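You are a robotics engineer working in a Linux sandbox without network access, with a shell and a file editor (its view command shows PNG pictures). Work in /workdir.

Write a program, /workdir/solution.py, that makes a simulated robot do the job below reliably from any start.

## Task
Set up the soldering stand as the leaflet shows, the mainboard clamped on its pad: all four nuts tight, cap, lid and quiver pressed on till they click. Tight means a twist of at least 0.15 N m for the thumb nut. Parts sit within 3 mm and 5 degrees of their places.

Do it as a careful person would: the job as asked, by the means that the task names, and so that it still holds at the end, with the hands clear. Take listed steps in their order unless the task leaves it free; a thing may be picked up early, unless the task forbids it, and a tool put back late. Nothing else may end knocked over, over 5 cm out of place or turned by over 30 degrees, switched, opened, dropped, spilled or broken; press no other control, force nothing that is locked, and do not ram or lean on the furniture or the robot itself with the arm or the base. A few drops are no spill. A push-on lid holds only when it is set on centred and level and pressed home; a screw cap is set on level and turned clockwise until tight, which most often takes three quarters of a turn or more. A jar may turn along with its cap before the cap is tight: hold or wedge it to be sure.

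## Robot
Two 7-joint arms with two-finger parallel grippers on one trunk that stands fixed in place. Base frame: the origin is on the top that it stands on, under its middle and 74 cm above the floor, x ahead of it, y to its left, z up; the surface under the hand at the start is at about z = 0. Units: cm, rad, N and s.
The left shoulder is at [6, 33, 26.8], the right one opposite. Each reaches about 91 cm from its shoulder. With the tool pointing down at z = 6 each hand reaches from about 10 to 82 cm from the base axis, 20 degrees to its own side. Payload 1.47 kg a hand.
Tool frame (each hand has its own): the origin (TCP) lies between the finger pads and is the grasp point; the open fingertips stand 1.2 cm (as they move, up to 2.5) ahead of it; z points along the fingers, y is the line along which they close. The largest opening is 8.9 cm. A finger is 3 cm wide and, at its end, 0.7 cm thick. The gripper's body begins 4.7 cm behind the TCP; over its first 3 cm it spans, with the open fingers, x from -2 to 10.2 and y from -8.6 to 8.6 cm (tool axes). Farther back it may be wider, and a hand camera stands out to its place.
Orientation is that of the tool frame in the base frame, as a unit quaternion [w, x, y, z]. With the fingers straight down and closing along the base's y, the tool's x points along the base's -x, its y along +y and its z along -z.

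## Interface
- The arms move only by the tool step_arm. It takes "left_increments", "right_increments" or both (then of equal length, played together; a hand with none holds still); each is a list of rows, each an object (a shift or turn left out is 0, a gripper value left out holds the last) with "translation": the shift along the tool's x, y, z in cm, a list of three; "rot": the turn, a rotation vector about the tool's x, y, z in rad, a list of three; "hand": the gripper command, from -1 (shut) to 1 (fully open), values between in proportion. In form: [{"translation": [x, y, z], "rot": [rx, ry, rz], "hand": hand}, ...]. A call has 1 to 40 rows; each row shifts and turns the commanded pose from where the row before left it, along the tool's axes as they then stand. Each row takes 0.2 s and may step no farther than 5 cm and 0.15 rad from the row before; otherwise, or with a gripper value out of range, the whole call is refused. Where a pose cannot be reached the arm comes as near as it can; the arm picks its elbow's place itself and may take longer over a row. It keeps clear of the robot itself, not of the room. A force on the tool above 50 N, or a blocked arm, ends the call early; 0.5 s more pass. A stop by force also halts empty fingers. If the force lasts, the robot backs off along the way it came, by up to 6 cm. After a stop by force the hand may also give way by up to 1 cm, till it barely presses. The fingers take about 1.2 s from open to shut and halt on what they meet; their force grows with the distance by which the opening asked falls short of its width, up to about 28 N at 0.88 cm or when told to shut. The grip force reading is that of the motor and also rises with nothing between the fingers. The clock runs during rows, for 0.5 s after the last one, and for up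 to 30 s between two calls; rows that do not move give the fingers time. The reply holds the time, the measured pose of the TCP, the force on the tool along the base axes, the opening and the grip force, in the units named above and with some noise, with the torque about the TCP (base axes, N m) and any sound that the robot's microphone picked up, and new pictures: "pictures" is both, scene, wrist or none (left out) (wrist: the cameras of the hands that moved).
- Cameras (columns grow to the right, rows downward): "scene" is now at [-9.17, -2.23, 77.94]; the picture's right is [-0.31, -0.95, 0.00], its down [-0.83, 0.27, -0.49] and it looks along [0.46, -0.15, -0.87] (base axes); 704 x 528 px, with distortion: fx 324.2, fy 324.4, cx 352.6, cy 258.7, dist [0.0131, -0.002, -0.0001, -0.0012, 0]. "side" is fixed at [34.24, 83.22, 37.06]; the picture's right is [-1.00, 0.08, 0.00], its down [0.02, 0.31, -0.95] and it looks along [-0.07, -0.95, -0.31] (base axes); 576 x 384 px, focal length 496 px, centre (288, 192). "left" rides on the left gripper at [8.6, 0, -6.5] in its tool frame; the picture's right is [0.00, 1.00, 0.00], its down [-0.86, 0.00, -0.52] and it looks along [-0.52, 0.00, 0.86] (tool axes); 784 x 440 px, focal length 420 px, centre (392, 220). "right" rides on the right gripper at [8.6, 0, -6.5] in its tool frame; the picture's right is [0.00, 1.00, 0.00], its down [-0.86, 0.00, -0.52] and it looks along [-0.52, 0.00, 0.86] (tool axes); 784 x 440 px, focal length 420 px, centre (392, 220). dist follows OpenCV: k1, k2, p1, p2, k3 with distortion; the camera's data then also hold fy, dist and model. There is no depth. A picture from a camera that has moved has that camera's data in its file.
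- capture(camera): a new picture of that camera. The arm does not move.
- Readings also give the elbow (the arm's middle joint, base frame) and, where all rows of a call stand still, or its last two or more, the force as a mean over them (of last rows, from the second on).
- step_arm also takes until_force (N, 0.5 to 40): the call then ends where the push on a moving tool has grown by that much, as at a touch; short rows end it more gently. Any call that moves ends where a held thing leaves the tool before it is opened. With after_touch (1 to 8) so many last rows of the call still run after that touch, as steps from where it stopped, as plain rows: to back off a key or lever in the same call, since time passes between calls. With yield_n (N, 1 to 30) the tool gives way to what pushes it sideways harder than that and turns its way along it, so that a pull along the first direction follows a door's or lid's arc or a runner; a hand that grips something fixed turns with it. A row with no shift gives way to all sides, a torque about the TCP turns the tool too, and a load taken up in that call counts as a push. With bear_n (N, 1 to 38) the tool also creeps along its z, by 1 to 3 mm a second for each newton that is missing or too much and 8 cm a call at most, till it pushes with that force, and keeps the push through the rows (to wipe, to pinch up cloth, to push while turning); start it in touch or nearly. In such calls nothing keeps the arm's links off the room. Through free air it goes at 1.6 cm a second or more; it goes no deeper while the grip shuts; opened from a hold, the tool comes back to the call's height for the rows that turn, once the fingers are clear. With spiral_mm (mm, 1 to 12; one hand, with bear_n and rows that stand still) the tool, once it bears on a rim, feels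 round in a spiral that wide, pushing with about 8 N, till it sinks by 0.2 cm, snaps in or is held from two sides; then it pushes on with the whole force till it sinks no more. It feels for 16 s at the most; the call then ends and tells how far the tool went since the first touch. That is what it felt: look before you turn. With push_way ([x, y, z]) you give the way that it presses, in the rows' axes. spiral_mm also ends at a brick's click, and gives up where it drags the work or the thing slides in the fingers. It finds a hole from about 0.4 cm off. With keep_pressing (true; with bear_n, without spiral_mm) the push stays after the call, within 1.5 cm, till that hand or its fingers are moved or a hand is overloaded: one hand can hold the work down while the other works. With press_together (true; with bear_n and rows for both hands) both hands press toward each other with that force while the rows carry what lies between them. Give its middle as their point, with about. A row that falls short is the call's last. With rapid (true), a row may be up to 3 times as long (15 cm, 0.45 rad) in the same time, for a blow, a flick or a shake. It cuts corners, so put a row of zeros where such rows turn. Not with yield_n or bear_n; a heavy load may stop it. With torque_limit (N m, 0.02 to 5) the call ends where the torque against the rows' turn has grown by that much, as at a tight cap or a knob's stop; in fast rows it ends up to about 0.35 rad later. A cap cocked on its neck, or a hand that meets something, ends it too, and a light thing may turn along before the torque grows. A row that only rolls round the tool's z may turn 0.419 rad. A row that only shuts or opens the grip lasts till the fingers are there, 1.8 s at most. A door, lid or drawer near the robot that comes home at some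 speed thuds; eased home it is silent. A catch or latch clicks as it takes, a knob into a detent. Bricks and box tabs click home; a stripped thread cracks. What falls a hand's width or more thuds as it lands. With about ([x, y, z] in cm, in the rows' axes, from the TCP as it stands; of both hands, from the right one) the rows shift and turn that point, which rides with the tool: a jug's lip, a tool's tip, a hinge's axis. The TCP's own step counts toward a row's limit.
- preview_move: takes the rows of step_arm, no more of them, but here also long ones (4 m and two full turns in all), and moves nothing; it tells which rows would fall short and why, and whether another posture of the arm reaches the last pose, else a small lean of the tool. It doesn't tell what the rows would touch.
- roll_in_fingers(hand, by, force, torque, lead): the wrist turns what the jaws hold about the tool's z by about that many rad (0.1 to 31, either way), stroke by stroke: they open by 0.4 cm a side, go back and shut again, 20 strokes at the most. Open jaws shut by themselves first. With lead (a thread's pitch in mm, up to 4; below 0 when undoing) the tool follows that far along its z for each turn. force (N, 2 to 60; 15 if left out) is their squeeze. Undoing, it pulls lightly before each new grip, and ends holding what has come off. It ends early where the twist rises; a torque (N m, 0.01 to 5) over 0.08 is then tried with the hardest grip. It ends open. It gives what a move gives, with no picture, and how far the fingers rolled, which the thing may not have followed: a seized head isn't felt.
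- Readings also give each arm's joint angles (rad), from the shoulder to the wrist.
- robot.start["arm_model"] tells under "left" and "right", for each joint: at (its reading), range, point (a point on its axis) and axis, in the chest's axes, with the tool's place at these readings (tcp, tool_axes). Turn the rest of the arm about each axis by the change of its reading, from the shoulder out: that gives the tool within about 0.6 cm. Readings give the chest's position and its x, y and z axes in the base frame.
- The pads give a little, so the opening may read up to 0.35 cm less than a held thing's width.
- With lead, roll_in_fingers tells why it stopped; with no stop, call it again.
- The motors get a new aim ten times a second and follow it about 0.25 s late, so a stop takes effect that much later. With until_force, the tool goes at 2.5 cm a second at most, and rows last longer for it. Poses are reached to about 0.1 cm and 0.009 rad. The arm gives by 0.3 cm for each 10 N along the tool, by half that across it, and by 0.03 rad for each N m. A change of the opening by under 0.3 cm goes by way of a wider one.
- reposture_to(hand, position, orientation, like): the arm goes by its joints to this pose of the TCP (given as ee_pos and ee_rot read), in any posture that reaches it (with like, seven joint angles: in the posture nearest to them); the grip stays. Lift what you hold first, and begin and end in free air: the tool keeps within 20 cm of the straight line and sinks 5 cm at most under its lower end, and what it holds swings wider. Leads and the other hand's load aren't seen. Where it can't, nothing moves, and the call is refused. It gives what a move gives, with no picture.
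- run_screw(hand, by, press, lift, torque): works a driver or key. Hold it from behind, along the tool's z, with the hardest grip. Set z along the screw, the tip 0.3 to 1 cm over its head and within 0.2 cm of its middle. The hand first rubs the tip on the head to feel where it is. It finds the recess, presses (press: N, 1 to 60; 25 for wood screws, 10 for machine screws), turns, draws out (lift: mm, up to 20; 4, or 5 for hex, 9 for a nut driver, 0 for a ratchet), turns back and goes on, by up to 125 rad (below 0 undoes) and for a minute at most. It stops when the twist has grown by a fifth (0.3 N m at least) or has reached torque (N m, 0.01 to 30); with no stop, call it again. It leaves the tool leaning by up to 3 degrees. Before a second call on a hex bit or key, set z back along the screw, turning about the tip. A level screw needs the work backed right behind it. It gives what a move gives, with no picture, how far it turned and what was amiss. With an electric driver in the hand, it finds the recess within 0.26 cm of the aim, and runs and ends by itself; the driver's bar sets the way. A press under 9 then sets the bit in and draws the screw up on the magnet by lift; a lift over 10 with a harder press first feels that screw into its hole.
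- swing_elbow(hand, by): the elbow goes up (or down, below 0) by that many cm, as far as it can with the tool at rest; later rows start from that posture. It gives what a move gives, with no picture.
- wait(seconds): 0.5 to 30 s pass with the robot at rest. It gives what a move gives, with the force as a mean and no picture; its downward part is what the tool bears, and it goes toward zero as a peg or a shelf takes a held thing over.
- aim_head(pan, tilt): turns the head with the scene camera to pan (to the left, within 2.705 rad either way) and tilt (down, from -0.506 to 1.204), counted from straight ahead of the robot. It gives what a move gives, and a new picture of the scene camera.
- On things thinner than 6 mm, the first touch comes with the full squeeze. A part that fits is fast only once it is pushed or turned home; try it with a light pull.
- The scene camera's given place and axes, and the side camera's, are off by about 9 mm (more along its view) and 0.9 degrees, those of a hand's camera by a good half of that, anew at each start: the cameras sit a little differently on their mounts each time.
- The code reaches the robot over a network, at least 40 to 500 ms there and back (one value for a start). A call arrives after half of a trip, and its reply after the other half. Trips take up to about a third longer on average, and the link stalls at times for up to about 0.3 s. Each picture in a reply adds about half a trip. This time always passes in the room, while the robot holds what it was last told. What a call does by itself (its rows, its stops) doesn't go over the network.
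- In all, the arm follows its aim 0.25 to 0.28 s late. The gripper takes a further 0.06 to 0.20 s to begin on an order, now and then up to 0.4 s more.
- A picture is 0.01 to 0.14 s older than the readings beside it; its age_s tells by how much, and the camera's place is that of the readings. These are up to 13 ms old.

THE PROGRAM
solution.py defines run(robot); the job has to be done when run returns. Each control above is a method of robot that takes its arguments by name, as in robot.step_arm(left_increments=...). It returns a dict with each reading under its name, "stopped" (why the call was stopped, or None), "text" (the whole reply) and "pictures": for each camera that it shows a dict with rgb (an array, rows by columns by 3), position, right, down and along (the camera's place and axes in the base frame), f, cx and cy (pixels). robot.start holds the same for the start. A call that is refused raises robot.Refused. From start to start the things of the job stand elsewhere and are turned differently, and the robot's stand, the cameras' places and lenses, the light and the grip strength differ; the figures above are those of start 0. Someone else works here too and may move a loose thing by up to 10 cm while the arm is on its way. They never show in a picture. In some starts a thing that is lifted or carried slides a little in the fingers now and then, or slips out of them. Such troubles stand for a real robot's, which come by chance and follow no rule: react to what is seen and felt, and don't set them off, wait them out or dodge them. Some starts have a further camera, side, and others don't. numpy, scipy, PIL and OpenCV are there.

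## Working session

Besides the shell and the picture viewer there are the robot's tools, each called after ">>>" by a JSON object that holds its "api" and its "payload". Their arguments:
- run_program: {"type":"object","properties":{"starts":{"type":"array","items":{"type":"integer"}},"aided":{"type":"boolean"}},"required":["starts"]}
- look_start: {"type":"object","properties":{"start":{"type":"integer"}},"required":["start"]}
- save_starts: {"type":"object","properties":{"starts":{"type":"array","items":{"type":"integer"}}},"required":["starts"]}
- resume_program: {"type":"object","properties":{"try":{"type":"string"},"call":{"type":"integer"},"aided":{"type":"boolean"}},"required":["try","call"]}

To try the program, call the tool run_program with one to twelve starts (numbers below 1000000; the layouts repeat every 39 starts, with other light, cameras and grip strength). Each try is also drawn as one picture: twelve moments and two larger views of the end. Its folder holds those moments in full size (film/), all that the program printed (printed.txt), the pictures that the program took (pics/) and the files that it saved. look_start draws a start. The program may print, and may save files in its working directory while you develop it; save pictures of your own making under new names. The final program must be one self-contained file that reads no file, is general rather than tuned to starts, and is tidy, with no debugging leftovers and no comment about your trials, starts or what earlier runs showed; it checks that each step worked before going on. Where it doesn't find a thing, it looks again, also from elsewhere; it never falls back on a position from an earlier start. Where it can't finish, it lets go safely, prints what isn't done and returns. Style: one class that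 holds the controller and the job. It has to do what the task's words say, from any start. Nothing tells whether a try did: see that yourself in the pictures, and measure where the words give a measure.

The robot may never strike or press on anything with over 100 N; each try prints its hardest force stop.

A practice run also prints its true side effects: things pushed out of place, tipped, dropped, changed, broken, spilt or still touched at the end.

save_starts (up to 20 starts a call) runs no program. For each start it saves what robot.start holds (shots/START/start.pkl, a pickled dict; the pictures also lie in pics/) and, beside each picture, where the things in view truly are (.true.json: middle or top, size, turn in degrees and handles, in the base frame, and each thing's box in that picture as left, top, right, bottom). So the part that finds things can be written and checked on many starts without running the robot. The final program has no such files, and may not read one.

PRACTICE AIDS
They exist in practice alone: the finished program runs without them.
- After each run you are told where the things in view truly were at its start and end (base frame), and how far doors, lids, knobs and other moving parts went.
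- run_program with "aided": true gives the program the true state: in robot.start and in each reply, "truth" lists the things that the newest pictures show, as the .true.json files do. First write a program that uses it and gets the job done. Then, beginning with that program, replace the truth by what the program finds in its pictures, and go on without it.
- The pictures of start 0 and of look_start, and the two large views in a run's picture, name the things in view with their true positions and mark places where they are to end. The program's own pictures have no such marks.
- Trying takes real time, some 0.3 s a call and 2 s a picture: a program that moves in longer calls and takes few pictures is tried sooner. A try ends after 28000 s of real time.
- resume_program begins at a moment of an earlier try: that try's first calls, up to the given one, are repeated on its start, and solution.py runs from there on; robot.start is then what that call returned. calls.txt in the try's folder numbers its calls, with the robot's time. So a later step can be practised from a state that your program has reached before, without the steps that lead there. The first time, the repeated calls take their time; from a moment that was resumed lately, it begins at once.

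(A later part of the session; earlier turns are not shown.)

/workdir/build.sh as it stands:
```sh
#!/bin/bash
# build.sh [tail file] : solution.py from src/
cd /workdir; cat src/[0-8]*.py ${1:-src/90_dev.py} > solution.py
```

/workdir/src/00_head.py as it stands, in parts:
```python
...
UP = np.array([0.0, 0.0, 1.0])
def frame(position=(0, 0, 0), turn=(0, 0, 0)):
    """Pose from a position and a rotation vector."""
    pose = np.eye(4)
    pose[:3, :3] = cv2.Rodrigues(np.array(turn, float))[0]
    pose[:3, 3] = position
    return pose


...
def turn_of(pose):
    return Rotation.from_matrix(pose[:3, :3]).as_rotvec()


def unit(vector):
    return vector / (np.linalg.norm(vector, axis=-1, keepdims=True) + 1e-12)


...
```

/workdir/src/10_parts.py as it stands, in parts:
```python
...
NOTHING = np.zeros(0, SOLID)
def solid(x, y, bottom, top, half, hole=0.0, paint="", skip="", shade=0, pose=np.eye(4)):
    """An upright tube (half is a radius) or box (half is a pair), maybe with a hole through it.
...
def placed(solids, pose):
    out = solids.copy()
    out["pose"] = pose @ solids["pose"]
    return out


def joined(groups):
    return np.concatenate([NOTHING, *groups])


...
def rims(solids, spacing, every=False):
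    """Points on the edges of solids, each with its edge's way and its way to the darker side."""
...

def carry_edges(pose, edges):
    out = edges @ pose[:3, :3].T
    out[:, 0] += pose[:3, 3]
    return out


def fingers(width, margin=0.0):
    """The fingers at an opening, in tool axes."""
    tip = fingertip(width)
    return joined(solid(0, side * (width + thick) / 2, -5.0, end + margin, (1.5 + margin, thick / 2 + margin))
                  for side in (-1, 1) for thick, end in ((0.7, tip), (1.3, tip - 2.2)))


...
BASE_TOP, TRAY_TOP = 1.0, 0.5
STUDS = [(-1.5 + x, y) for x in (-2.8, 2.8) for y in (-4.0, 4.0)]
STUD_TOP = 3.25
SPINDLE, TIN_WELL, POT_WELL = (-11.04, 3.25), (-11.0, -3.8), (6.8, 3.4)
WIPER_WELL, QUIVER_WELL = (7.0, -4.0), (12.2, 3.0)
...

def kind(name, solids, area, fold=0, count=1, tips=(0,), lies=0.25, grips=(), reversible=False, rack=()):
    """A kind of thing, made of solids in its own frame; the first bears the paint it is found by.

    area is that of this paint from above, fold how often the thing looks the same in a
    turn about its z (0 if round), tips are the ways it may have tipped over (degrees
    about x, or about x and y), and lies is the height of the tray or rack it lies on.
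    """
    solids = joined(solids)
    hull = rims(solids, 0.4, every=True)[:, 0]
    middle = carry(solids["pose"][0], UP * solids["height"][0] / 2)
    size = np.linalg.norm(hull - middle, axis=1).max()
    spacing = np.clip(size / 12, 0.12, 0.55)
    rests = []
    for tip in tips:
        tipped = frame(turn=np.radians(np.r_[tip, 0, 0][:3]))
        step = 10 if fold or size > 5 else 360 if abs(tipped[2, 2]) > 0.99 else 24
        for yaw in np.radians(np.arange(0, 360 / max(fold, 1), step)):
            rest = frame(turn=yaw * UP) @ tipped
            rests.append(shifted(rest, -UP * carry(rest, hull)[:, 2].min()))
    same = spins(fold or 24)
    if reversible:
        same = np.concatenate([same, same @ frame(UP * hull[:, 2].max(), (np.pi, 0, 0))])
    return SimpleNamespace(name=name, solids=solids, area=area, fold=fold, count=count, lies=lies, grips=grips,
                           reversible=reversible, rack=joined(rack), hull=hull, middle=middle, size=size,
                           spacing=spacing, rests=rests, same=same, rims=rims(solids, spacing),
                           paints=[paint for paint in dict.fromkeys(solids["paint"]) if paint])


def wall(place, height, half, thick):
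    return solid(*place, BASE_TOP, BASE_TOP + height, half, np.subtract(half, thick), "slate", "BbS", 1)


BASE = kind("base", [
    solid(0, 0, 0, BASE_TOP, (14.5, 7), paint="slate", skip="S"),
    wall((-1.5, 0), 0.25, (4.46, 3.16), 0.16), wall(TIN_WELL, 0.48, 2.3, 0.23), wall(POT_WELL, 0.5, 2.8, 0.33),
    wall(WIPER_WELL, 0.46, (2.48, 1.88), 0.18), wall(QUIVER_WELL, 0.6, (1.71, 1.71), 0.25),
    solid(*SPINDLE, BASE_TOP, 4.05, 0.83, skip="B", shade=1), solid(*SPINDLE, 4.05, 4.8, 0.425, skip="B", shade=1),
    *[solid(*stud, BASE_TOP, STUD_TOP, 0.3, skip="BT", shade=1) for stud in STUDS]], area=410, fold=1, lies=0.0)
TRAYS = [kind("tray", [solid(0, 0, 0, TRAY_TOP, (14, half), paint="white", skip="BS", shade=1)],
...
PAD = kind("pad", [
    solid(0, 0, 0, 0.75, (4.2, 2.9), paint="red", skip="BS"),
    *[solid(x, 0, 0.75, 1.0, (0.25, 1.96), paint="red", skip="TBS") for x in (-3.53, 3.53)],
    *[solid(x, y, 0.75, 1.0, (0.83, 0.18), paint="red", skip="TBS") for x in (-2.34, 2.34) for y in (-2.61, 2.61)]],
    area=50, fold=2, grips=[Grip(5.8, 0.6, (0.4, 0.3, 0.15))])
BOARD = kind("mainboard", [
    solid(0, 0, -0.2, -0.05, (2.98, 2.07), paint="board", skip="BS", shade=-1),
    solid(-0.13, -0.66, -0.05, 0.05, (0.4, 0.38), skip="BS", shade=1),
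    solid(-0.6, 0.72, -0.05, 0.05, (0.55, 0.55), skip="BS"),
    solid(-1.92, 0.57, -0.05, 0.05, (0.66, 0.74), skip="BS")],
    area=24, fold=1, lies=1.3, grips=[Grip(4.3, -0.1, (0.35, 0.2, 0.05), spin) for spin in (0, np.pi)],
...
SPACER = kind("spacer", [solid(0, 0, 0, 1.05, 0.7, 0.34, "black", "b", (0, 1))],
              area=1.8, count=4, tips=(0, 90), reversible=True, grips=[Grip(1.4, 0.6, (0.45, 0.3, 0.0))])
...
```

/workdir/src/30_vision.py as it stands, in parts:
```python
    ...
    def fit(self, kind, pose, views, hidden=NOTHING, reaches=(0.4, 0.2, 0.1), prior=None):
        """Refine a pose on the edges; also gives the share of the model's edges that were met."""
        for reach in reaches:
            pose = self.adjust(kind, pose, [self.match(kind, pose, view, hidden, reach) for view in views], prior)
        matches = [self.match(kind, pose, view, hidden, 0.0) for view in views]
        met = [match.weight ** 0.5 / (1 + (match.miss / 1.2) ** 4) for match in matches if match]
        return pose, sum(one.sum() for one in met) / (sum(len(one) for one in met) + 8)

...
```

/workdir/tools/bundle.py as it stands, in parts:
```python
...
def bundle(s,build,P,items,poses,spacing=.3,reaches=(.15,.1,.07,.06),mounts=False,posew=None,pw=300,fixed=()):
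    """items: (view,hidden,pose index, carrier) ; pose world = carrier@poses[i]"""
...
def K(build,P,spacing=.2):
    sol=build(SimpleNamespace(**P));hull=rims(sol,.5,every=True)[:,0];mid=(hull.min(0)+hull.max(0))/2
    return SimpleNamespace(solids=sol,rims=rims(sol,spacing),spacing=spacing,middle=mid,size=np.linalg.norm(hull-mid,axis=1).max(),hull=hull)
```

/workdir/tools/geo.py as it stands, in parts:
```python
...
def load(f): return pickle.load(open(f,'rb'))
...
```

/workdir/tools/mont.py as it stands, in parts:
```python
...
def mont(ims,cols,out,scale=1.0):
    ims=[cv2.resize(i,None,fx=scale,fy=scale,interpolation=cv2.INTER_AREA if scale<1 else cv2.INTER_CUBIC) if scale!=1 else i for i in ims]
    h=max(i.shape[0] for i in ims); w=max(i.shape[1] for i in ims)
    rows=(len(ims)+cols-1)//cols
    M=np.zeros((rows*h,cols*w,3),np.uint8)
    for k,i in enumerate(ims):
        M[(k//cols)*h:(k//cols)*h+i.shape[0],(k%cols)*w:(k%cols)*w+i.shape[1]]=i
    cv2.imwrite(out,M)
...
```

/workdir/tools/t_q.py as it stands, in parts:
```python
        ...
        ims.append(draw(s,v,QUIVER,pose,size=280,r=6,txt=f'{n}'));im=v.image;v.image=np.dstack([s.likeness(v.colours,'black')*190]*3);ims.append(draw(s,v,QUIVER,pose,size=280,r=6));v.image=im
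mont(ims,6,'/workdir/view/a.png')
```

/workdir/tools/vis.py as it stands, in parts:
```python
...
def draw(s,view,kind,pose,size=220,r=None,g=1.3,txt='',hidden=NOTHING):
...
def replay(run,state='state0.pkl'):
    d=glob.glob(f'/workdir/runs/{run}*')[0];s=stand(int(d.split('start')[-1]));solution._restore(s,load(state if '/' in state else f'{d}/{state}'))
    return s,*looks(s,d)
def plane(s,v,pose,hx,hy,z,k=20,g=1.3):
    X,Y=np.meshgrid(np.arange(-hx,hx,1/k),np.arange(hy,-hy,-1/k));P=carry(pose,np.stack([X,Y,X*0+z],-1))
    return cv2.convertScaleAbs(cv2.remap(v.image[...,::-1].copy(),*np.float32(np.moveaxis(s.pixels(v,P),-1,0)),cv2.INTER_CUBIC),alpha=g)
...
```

```bash
cd /workdir && cat > /tmp/t.py <<'E'
import sys; sys.path.insert(0,'tools')
from bundle import *
s,L,view=replay('010','state1.pkl');s.note=lambda *a:None
P,poses,s.mount=load('/tmp/b.pkl');print(s.offset)
V=[view(i) for i,l in enumerate(L) if 119<=l['call']<=133];print([(v.log['call'],v.arm) for v in V])
b=[t for t in s.things if t.kind is BOARD][0];p,m=s.fit(BOARD,b.pose,V[:3]);print(p[:3,3],np.degrees(turn_of(p)),m)
p=frame((*p[:2,3],1.57),(0,0,-np.pi/2));ims=[]
for v in V[:4]:
    im=plane(s,v,p,3.8,3,-.05,k=100,g=2.)
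    for x in range(-3,4): cv2.line(im,(380+100*x,0),(380+100*x,600),(0,255,255))
    for y in range(-2,3): cv2.line(im,(0,300+100*y),(760,300+100*y),(0,255,255))
    ims.append(im)
mont(ims,2,'view/a.png')
E
python3 /tmp/t.py
```

```text
{'left': array([ 0.14, -0.03, -0.01]), 'right': array([ 0.08, -0.05,  0.02])}
[(123, 'right'), (125, 'right'), (130, 'left'), (133, 'left')]
[27.64 20.68  1.43] [  2.54  -1.85 -91.68] 0.5966566605164045
```

View /workdir/view/a.png

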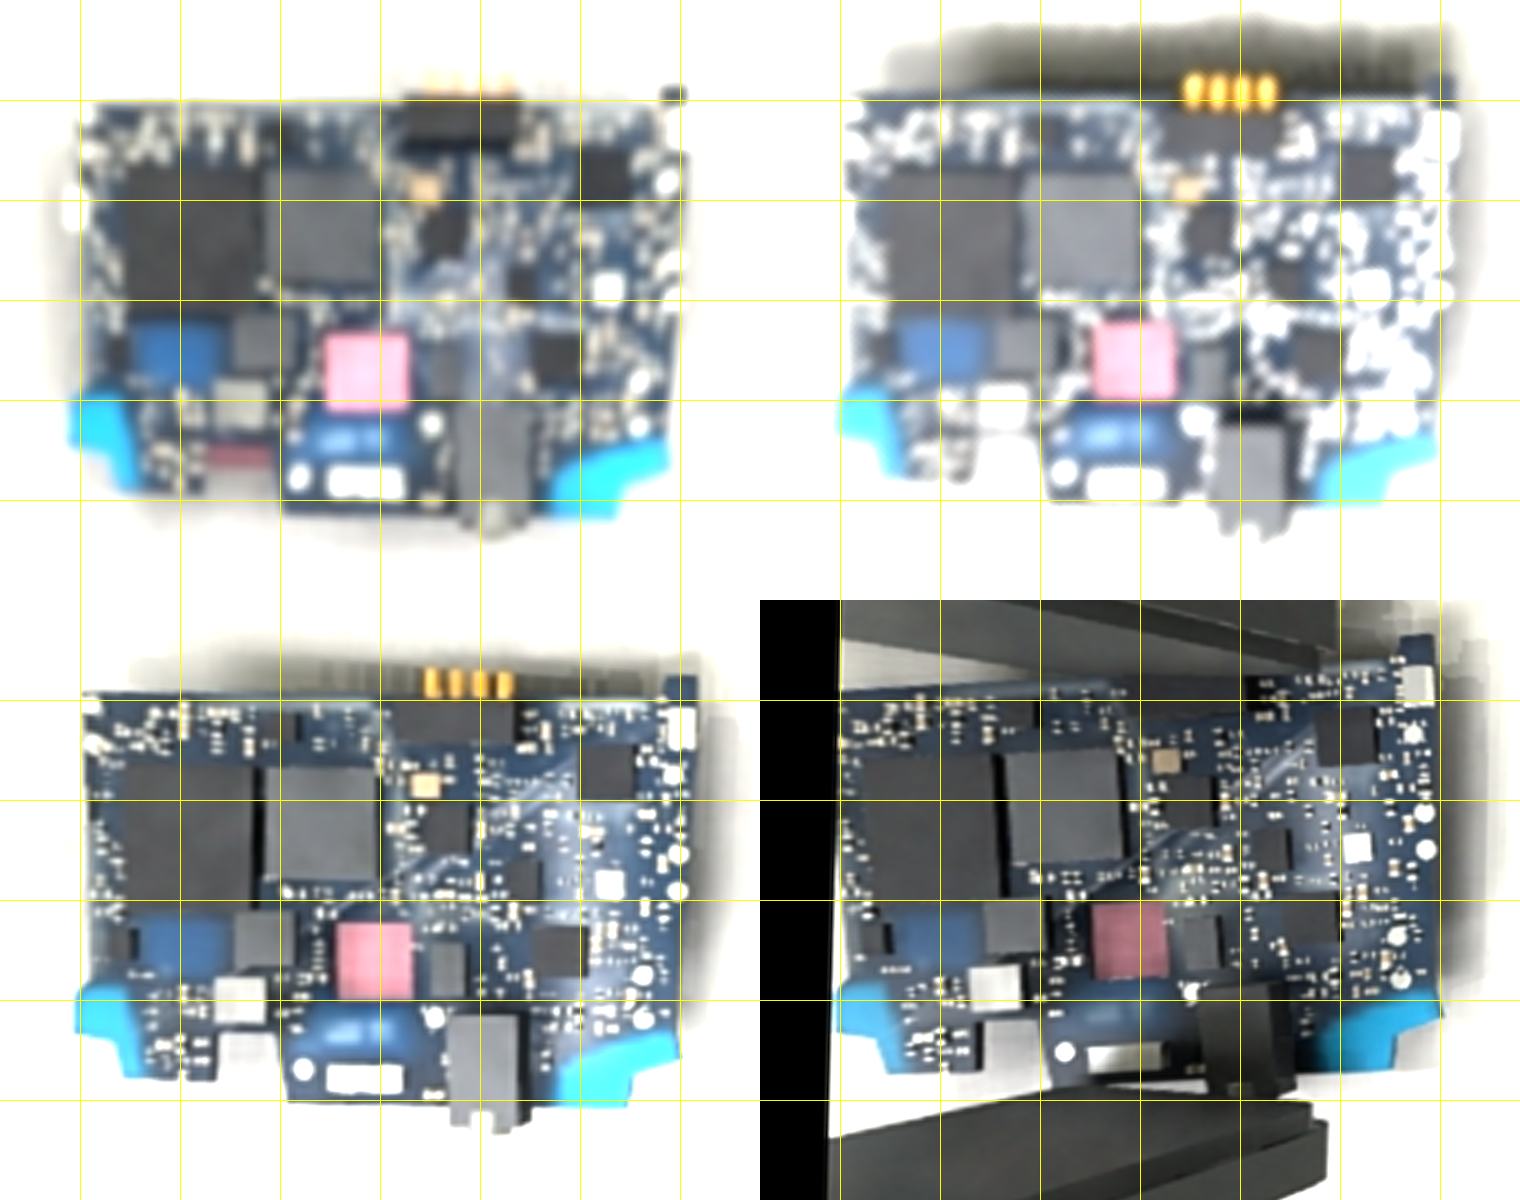

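```bash
cd /workdir
python3 - <<'E'
p='src/10_parts.py';s=open(p).read()
s=s.replace('''def carry_edges(''','''def outline_of(corners, level, spacing):
    """As rims, for a dark flat shape whose corners are given clockwise."""
    corners = np.c_[corners, np.full(len(corners), level)]
    found = []
    for start, end in zip(corners, np.roll(corners, -1, axis=0)):
        count, way = int(np.linalg.norm(end - start) / spacing) + 1, unit(end - start)
        found += [(start + (k + 0.5) / count * (end - start), way, np.cross(way, UP)) for k in range(count)]
    return np.array(found)


def carry_edges(''')
s=s.replace("reversible=False, rack=()):","reversible=False, rack=(), drawn=()):")
s=s.replace("same=same, rims=rims(solids, spacing),","same=same, rims=np.concatenate([rims(solids, spacing), *drawn]),")
s=s.replace('''wall((-1.5, 0), 0.25, (4.46, 3.16), 0.16), wall(TIN_WELL, 0.48, 2.3, 0.23), wall(POT_WELL, 0.5, 2.8, 0.33),
    wall(WIPER_WELL, 0.46, (2.48, 1.88), 0.18), wall(QUIVER_WELL, 0.6, (1.71, 1.71), 0.25),
    solid(*SPINDLE, BASE_TOP, 4.05, 0.83, skip="B", shade=1), solid(*SPINDLE, 4.05, 4.8, 0.425, skip="B", shade=1),
    *[solid(*stud, BASE_TOP, STUD_TOP, 0.3, skip="BT", shade=1) for stud in STUDS]]''','''wall((-1.5, 0), 0.25, (4.45, 3.15), 0.15), wall(TIN_WELL, 0.5, 2.3, 0.23), wall(POT_WELL, 0.5, 2.8, 0.345),
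    wall(WIPER_WELL, 0.48, (2.46, 1.865), 0.165), wall(QUIVER_WELL, 0.57, (1.7, 1.7), 0.235),
    solid(*SPINDLE, BASE_TOP, 4.0, 0.83, skip="B", shade=1), solid(*SPINDLE, 4.0, 4.7, 0.43, skip="B", shade=1),
    *[solid(*stud, BASE_TOP, STUD_TOP, 0.3, skip="BT", shade=1) for stud in STUDS]]''').replace("(-11.04, 3.25)","(-11.035, 3.248)")
open(p,'w').write(s)
E
./build.sh; cat > /tmp/t.py <<'E'
import sys; sys.path.insert(0,'tools')
from bundle import *
import bundle as B
s,L,view=replay('010','state1.pkl');s.note=lambda *a:None
P,poses,s.mount=load('/tmp/b.pkl')
C=[(-2.97,2.08),(2.87,2.0),(2.87,2.23),(3.17,2.23),(3.0,-1.55),(2.52,-1.75),(2.48,-2.05),(-.9,-2.01),(-.99,-1.32),(-1.63,-1.32),(-1.64,-1.8),(-2.56,-1.76),(-2.63,-1.35),(-3.05,-1.3),(-3.03,-.9),(-2.88,-.85)]
P=dict(z=-.07,hx=-.1,hy=-.66,ha=.39,hb=.39,gx=-.6,gy=.72,ga=.55,gb=.55,gz=.03,dx=-1.92,dy=.57,da=.66,db=.74,dz=.02,jx=1.1,jy=-1.72,ja=.33,jb=.55,jz=.2,px=.78,py=1.8,pa=.58,pb=.22,pz=.15)
for i,(x,y) in enumerate(C): P[f'x{i}']=x-.06;P[f'y{i}']=y-.03
def build(p):
    so=joined([solid(0,0,-.2,p.z,(2.9,2.0),skip='TBS'),solid(p.hx,p.hy,p.z,p.z+.002,(p.ha,p.hb),skip='BS',shade=1),solid(p.gx,p.gy,p.z,p.gz,(p.ga,p.gb),skip='BS'),solid(p.dx,p.dy,p.z,p.dz,(p.da,p.db),skip='BS'),solid(p.jx,p.jy,p.z,p.jz,(p.ja,p.jb),skip='BS'),solid(p.px,p.py,p.z,p.pz,(p.pa,p.pb),skip='BS')])
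    EX[so.tobytes()]=outline_of([(getattr(p,f'x{i}'),getattr(p,f'y{i}')) for i in range(len(C))],p.z,.12);KEEP.append((so,EX[so.tobytes()]));return so
EX={};KEEP=[];r0=B.rims
B.rims=lambda so,sp,every=False:np.concatenate([r0(so,sp,every),[e for k,e in KEEP if k is so][0]])
V={l['call']:view(i) for i,l in enumerate(L) if 119<=l['call']<=143 or l['call'] in (162,181,182)}
rest=frame((27.66,20.66,1.55),(0,0,-np.pi/2));k=K(build,P);k.rims=B.rims(k.solids,.12)
items=[(V[c],NOTHING,0) for c in (123,125,130)]
p1,m=s.fit(k,rest@frame(turn=(0,0,.06)),[V[133]],NOTHING,(.2,.15,.1),(rest,np.eye(4),np.array([0,0,1e5,1e6,1e6,0])));print(m,turn_of(p1))
p2,m=s.fit(k,frame((33.3,-.55,2.02),(0,0,np.radians(-87))),[V[143],V[162],V[181]],NOTHING,(.3,.2,.15,.1));print(m,turn_of(p2),p2[:3,3])
items+=[(V[133],NOTHING,1)]+[(V[c],NOTHING,2) for c in (143,162,181)]
P,poses=bundle(s,build,P,items,[rest,p1,p2],spacing=.12,posew=[[1e7,1e7,1e7,1e8,1e8,1e8],[0,0,1e4,1e5,1e5,0],[0,0,0,1e4,1e4,0]],pw=500)
for p in poses: print(p[:3,3],np.degrees(turn_of(p)))
k=K(build,P);k.rims=B.rims(k.solids,.12)
mont([draw(s,v,k,poses[i],size=380,g=1.6,r=3.9) for v,_,i in items],4,'view/a.png')
E
python3 /tmp/t.py
```

```text
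0.4855893361710885 [ 0.   -0.   -1.51]
0.5314477532700839 [ 0.01  0.03 -1.53] [33.32 -0.6   2.04]
median px 0.86; median px 0.65; median px 0.59; median px 0.55; 
z=-0.118 hx=-0.136 hy=-0.660 ha=0.376 hb=0.377 gx=-0.600 gy=0.709 ga=0.556 gb=0.565 gz=0.027 dx=-1.923 dy=0.582 da=0.655 db=0.765 dz=0.036 jx=1.103 jy=-1.736 ja=0.348 jb=0.576 jz=0.211 px=0.788 py=1.732 pa=0.602 pb=0.234 pz=0.175 x0=-3.064 y0=2.069 x1=2.800 y1=1.967 x2=2.789 y2=2.226 x3=3.139 y3=2.227 x4=2.891 y4=-1.638 x5=2.456 y5=-1.803 x6=2.398 y6=-2.129 x7=-1.000 y7=-2.085 x8=-1.115 y8=-1.373 x9=-1.680 y9=-1.371 x10=-1.716 y10=-1.852 x11=-2.637 y11=-1.827 x12=-2.723 y12=-1.424 x13=-3.120 y13=-1.370 x14=-3.104 y14=-0.916 x15=-2.956 y15=-0.854
[27.66 20.66  1.55] [  0.   0. -90.]
[27.72 20.75  1.55] [  0.08   0.08 -86.46]
[33.33 -0.61  2.07] [  0.51   0.55 -86.95]
```

View /workdir/view/a.png

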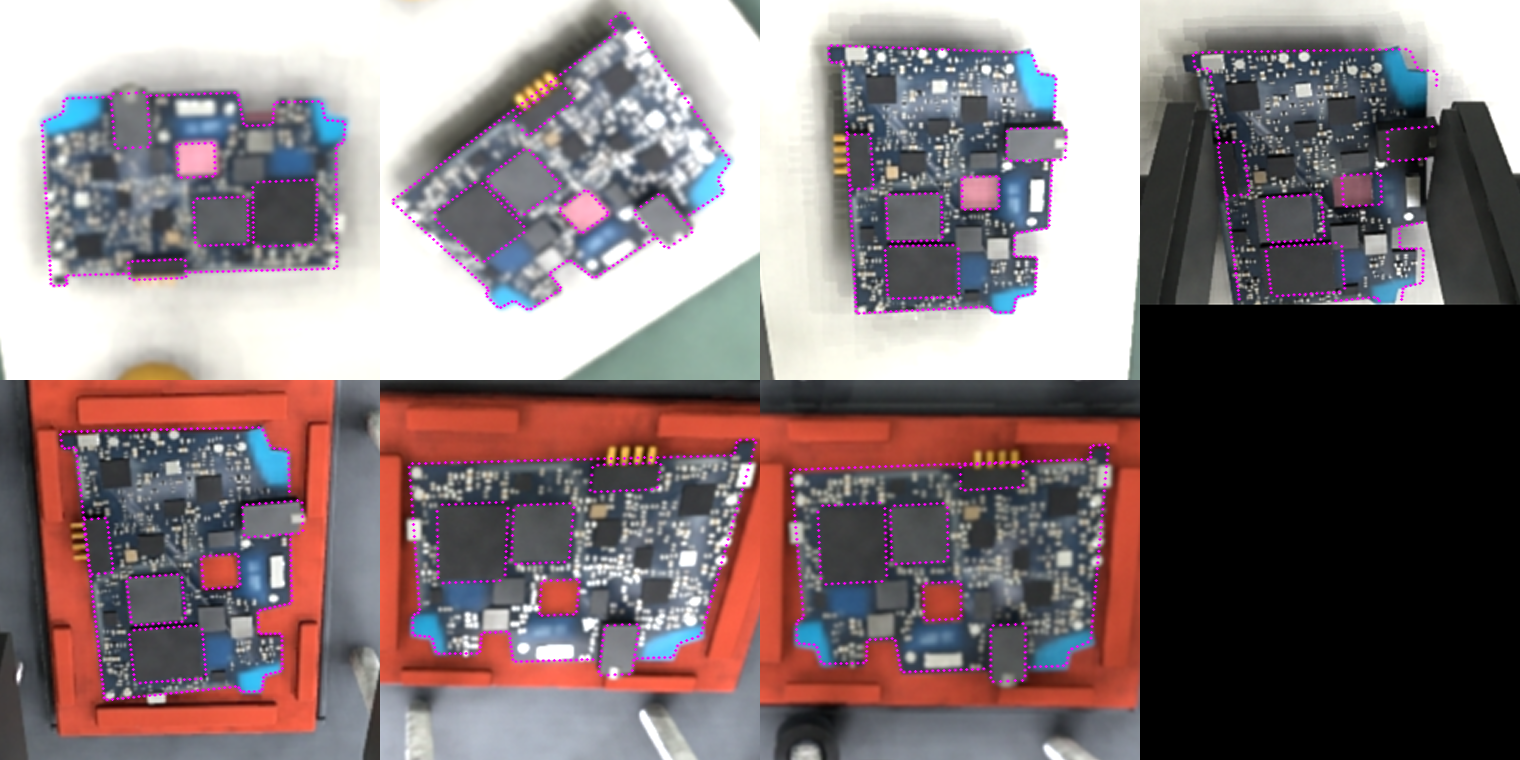

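```bash
cd /workdir && cat > /tmp/t.py <<'E'
import sys; sys.path.insert(0,'tools')
from bundle import *
s,L,view=replay('010','state1.pkl');s.note=lambda *a:None
P,poses,s.mount=load('/tmp/b.pkl')
V=lambda c:[view(i) for i,l in enumerate(L) if l['call']==c][0]
print([(l['call'],l['caller'][:5]) for l in L if l['call']>41 and l['call']<270])
def build(p): return joined([solid(0,0,0,p.h,(p.a,p.b),skip='S'),*[solid(x*p.ex,0,p.h,p.h+p.rh,(p.ea,p.eb),skip='BS') for x in (-1,1)],*[solid(x*p.sx,y*p.sy,p.h,p.h+p.rh,(p.sa,p.sb),skip='BS') for x in (-1,1) for y in (-1,1)]])
P=dict(h=.78,a=4.2,b=2.9,ex=3.53,ea=.25,eb=1.96,rh=.22,sx=2.34,sy=2.61,sa=.83,sb=.18)
cs=[l['call'] for l in L if 42<=l['call']<=51]
p0,m=s.fit(PAD,frame((27.66,42.83,.07),(0,0,np.radians(148))),[V(c) for c in cs]);print(m,p0[:3,3])
p1,m=s.fit(PAD,frame((33.35,-.55,1.07),(0,0,np.radians(89))),[V(118)]);print(m,p1[:3,3])
bs=placed(BASE.solids[1:],poses[0])
items=[(V(c),NOTHING,0) for c in cs]+[(V(c),bs,1) for c in (118,143,162,181)]
P,po=bundle(s,build,P,items,[p0,p1],spacing=.2);print([p[:3,3] for p in po])
k=K(build,P);ims=[draw(s,v,k,po[i],size=300,g=1.5,r=5,hidden=h) for v,h,i in items[:5]]
def build(p): return solid(0,0,0,p.h,p.r,p.i,'black','b',(0,1))
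items=[];po=[]
for n,(a,b,xy) in enumerate([(144,158,(13.9,7.33)),(163,177,(50.77,-1.2)),(189,206,(19.15,30.64)),(213,226,(47.4,2.23))]):
    W=[V(l['call']) for l in L if a<=l['call']<=b];p,m=s.fit(SPACER,frame((*xy,.07)),W[:-1]);po.append(p);items+=[(v,NOTHING,n) for v in W[:-1]]
    po.append(p) if 0 else 0
    last=W[-1]
P,po=bundle(s,build,dict(h=1.05,r=.7,i=.34),items,po,spacing=.1,posew=[0,0,0,1e5,1e5,1e5]);print([p[:3,3] for p in po])
k=K(build,P,.1);ims+=[draw(s,v,k,po[i],size=300,g=2,r=1.2) for v,h,i in items[:3]]+[draw(s,V(c),k,po[i],size=300,g=2,r=1.2) for c,i in ((158,0),(226,3))]
mont(ims,5,'view/a.png')
E
python3 /tmp/t.py
```

```text
[(44, 'views'), (47, 'views'), (51, 'take'), (54, 'take'), (59, 'line_'), (60, 'line_'), (64, 'views'), (66, 'views'), (68, 'views'), (70, 'views'), (72, 'views'), (76, 'views'), (78, 'views'), (80, 'views'), (82, 'views'), (84, 'views'), (86, 'views'), (89, 'take'), (92, 'take'), (97, 'views'), (100, 'views'), (104, 'take'), (107, 'take'), (111, 'line_'), (112, 'line_'), (113, 'fit_i'), (116, 'fit_i'), (118, 'fit_i'), (123, 'views'), (125, 'views'), (130, 'take'), (133, 'take'), (137, 'line_'), (138, 'line_'), (139, 'fit_i'), (141, 'fit_i'), (143, 'fit_i'), (148, 'views'), (151, 'views'), (155, 'take'), (158, 'take'), (162, 'line_'), (166, 'views'), (170, 'views'), (174, 'take'), (177, 'take'), (181, 'line_'), (182, 'line_'), (183, 'fit_i'), (186, 'fit_i'), (188, 'fit_i'), (192, 'views'), (196, 'views'), (203, 'take'), (206, 'take'), (211, 'line_'), (212, 'line_'), (216, 'views'), (219, 'views'), (223, 'take'), (226, 'take'), (230, 'line_'), (231, 'line_'), (232, 'fit_i'), (235, 'fit_i'), (237, 'fit_i'), (241, 'views'), (243, 'views'), (247, 'views'), (250, 'views'), (254, 'take'), (257, 'take'), (261, 'line_'), (262, 'line_'),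 (263, 'fit_i'), (266, 'fit_i'), (268, 'fit_i')]
0.8434883916296751 [27.66 42.82  0.04]
0.8327382356544523 [33.4  -0.45  0.97]
median px 0.7; median px 0.53; median px 0.43; median px 0.4; 
h=0.728 a=4.190 b=2.900 ex=3.520 ea=0.255 eb=1.959 rh=0.253 sx=2.306 sy=2.604 sa=0.848 sb=0.188
[array([27.67, 42.81,  0.08]), array([33.38, -0.53,  1.09])]
median px 0.38; median px 0.34; median px 0.34; median px 0.34; 
h=1.041 r=0.690 i=0.357
[array([13.91,  7.32,  0.06]), array([50.75, -1.22,  0.09]), array([19.15, 30.6 ,  0.06]), array([47.42,  2.23,  0.11])]
```

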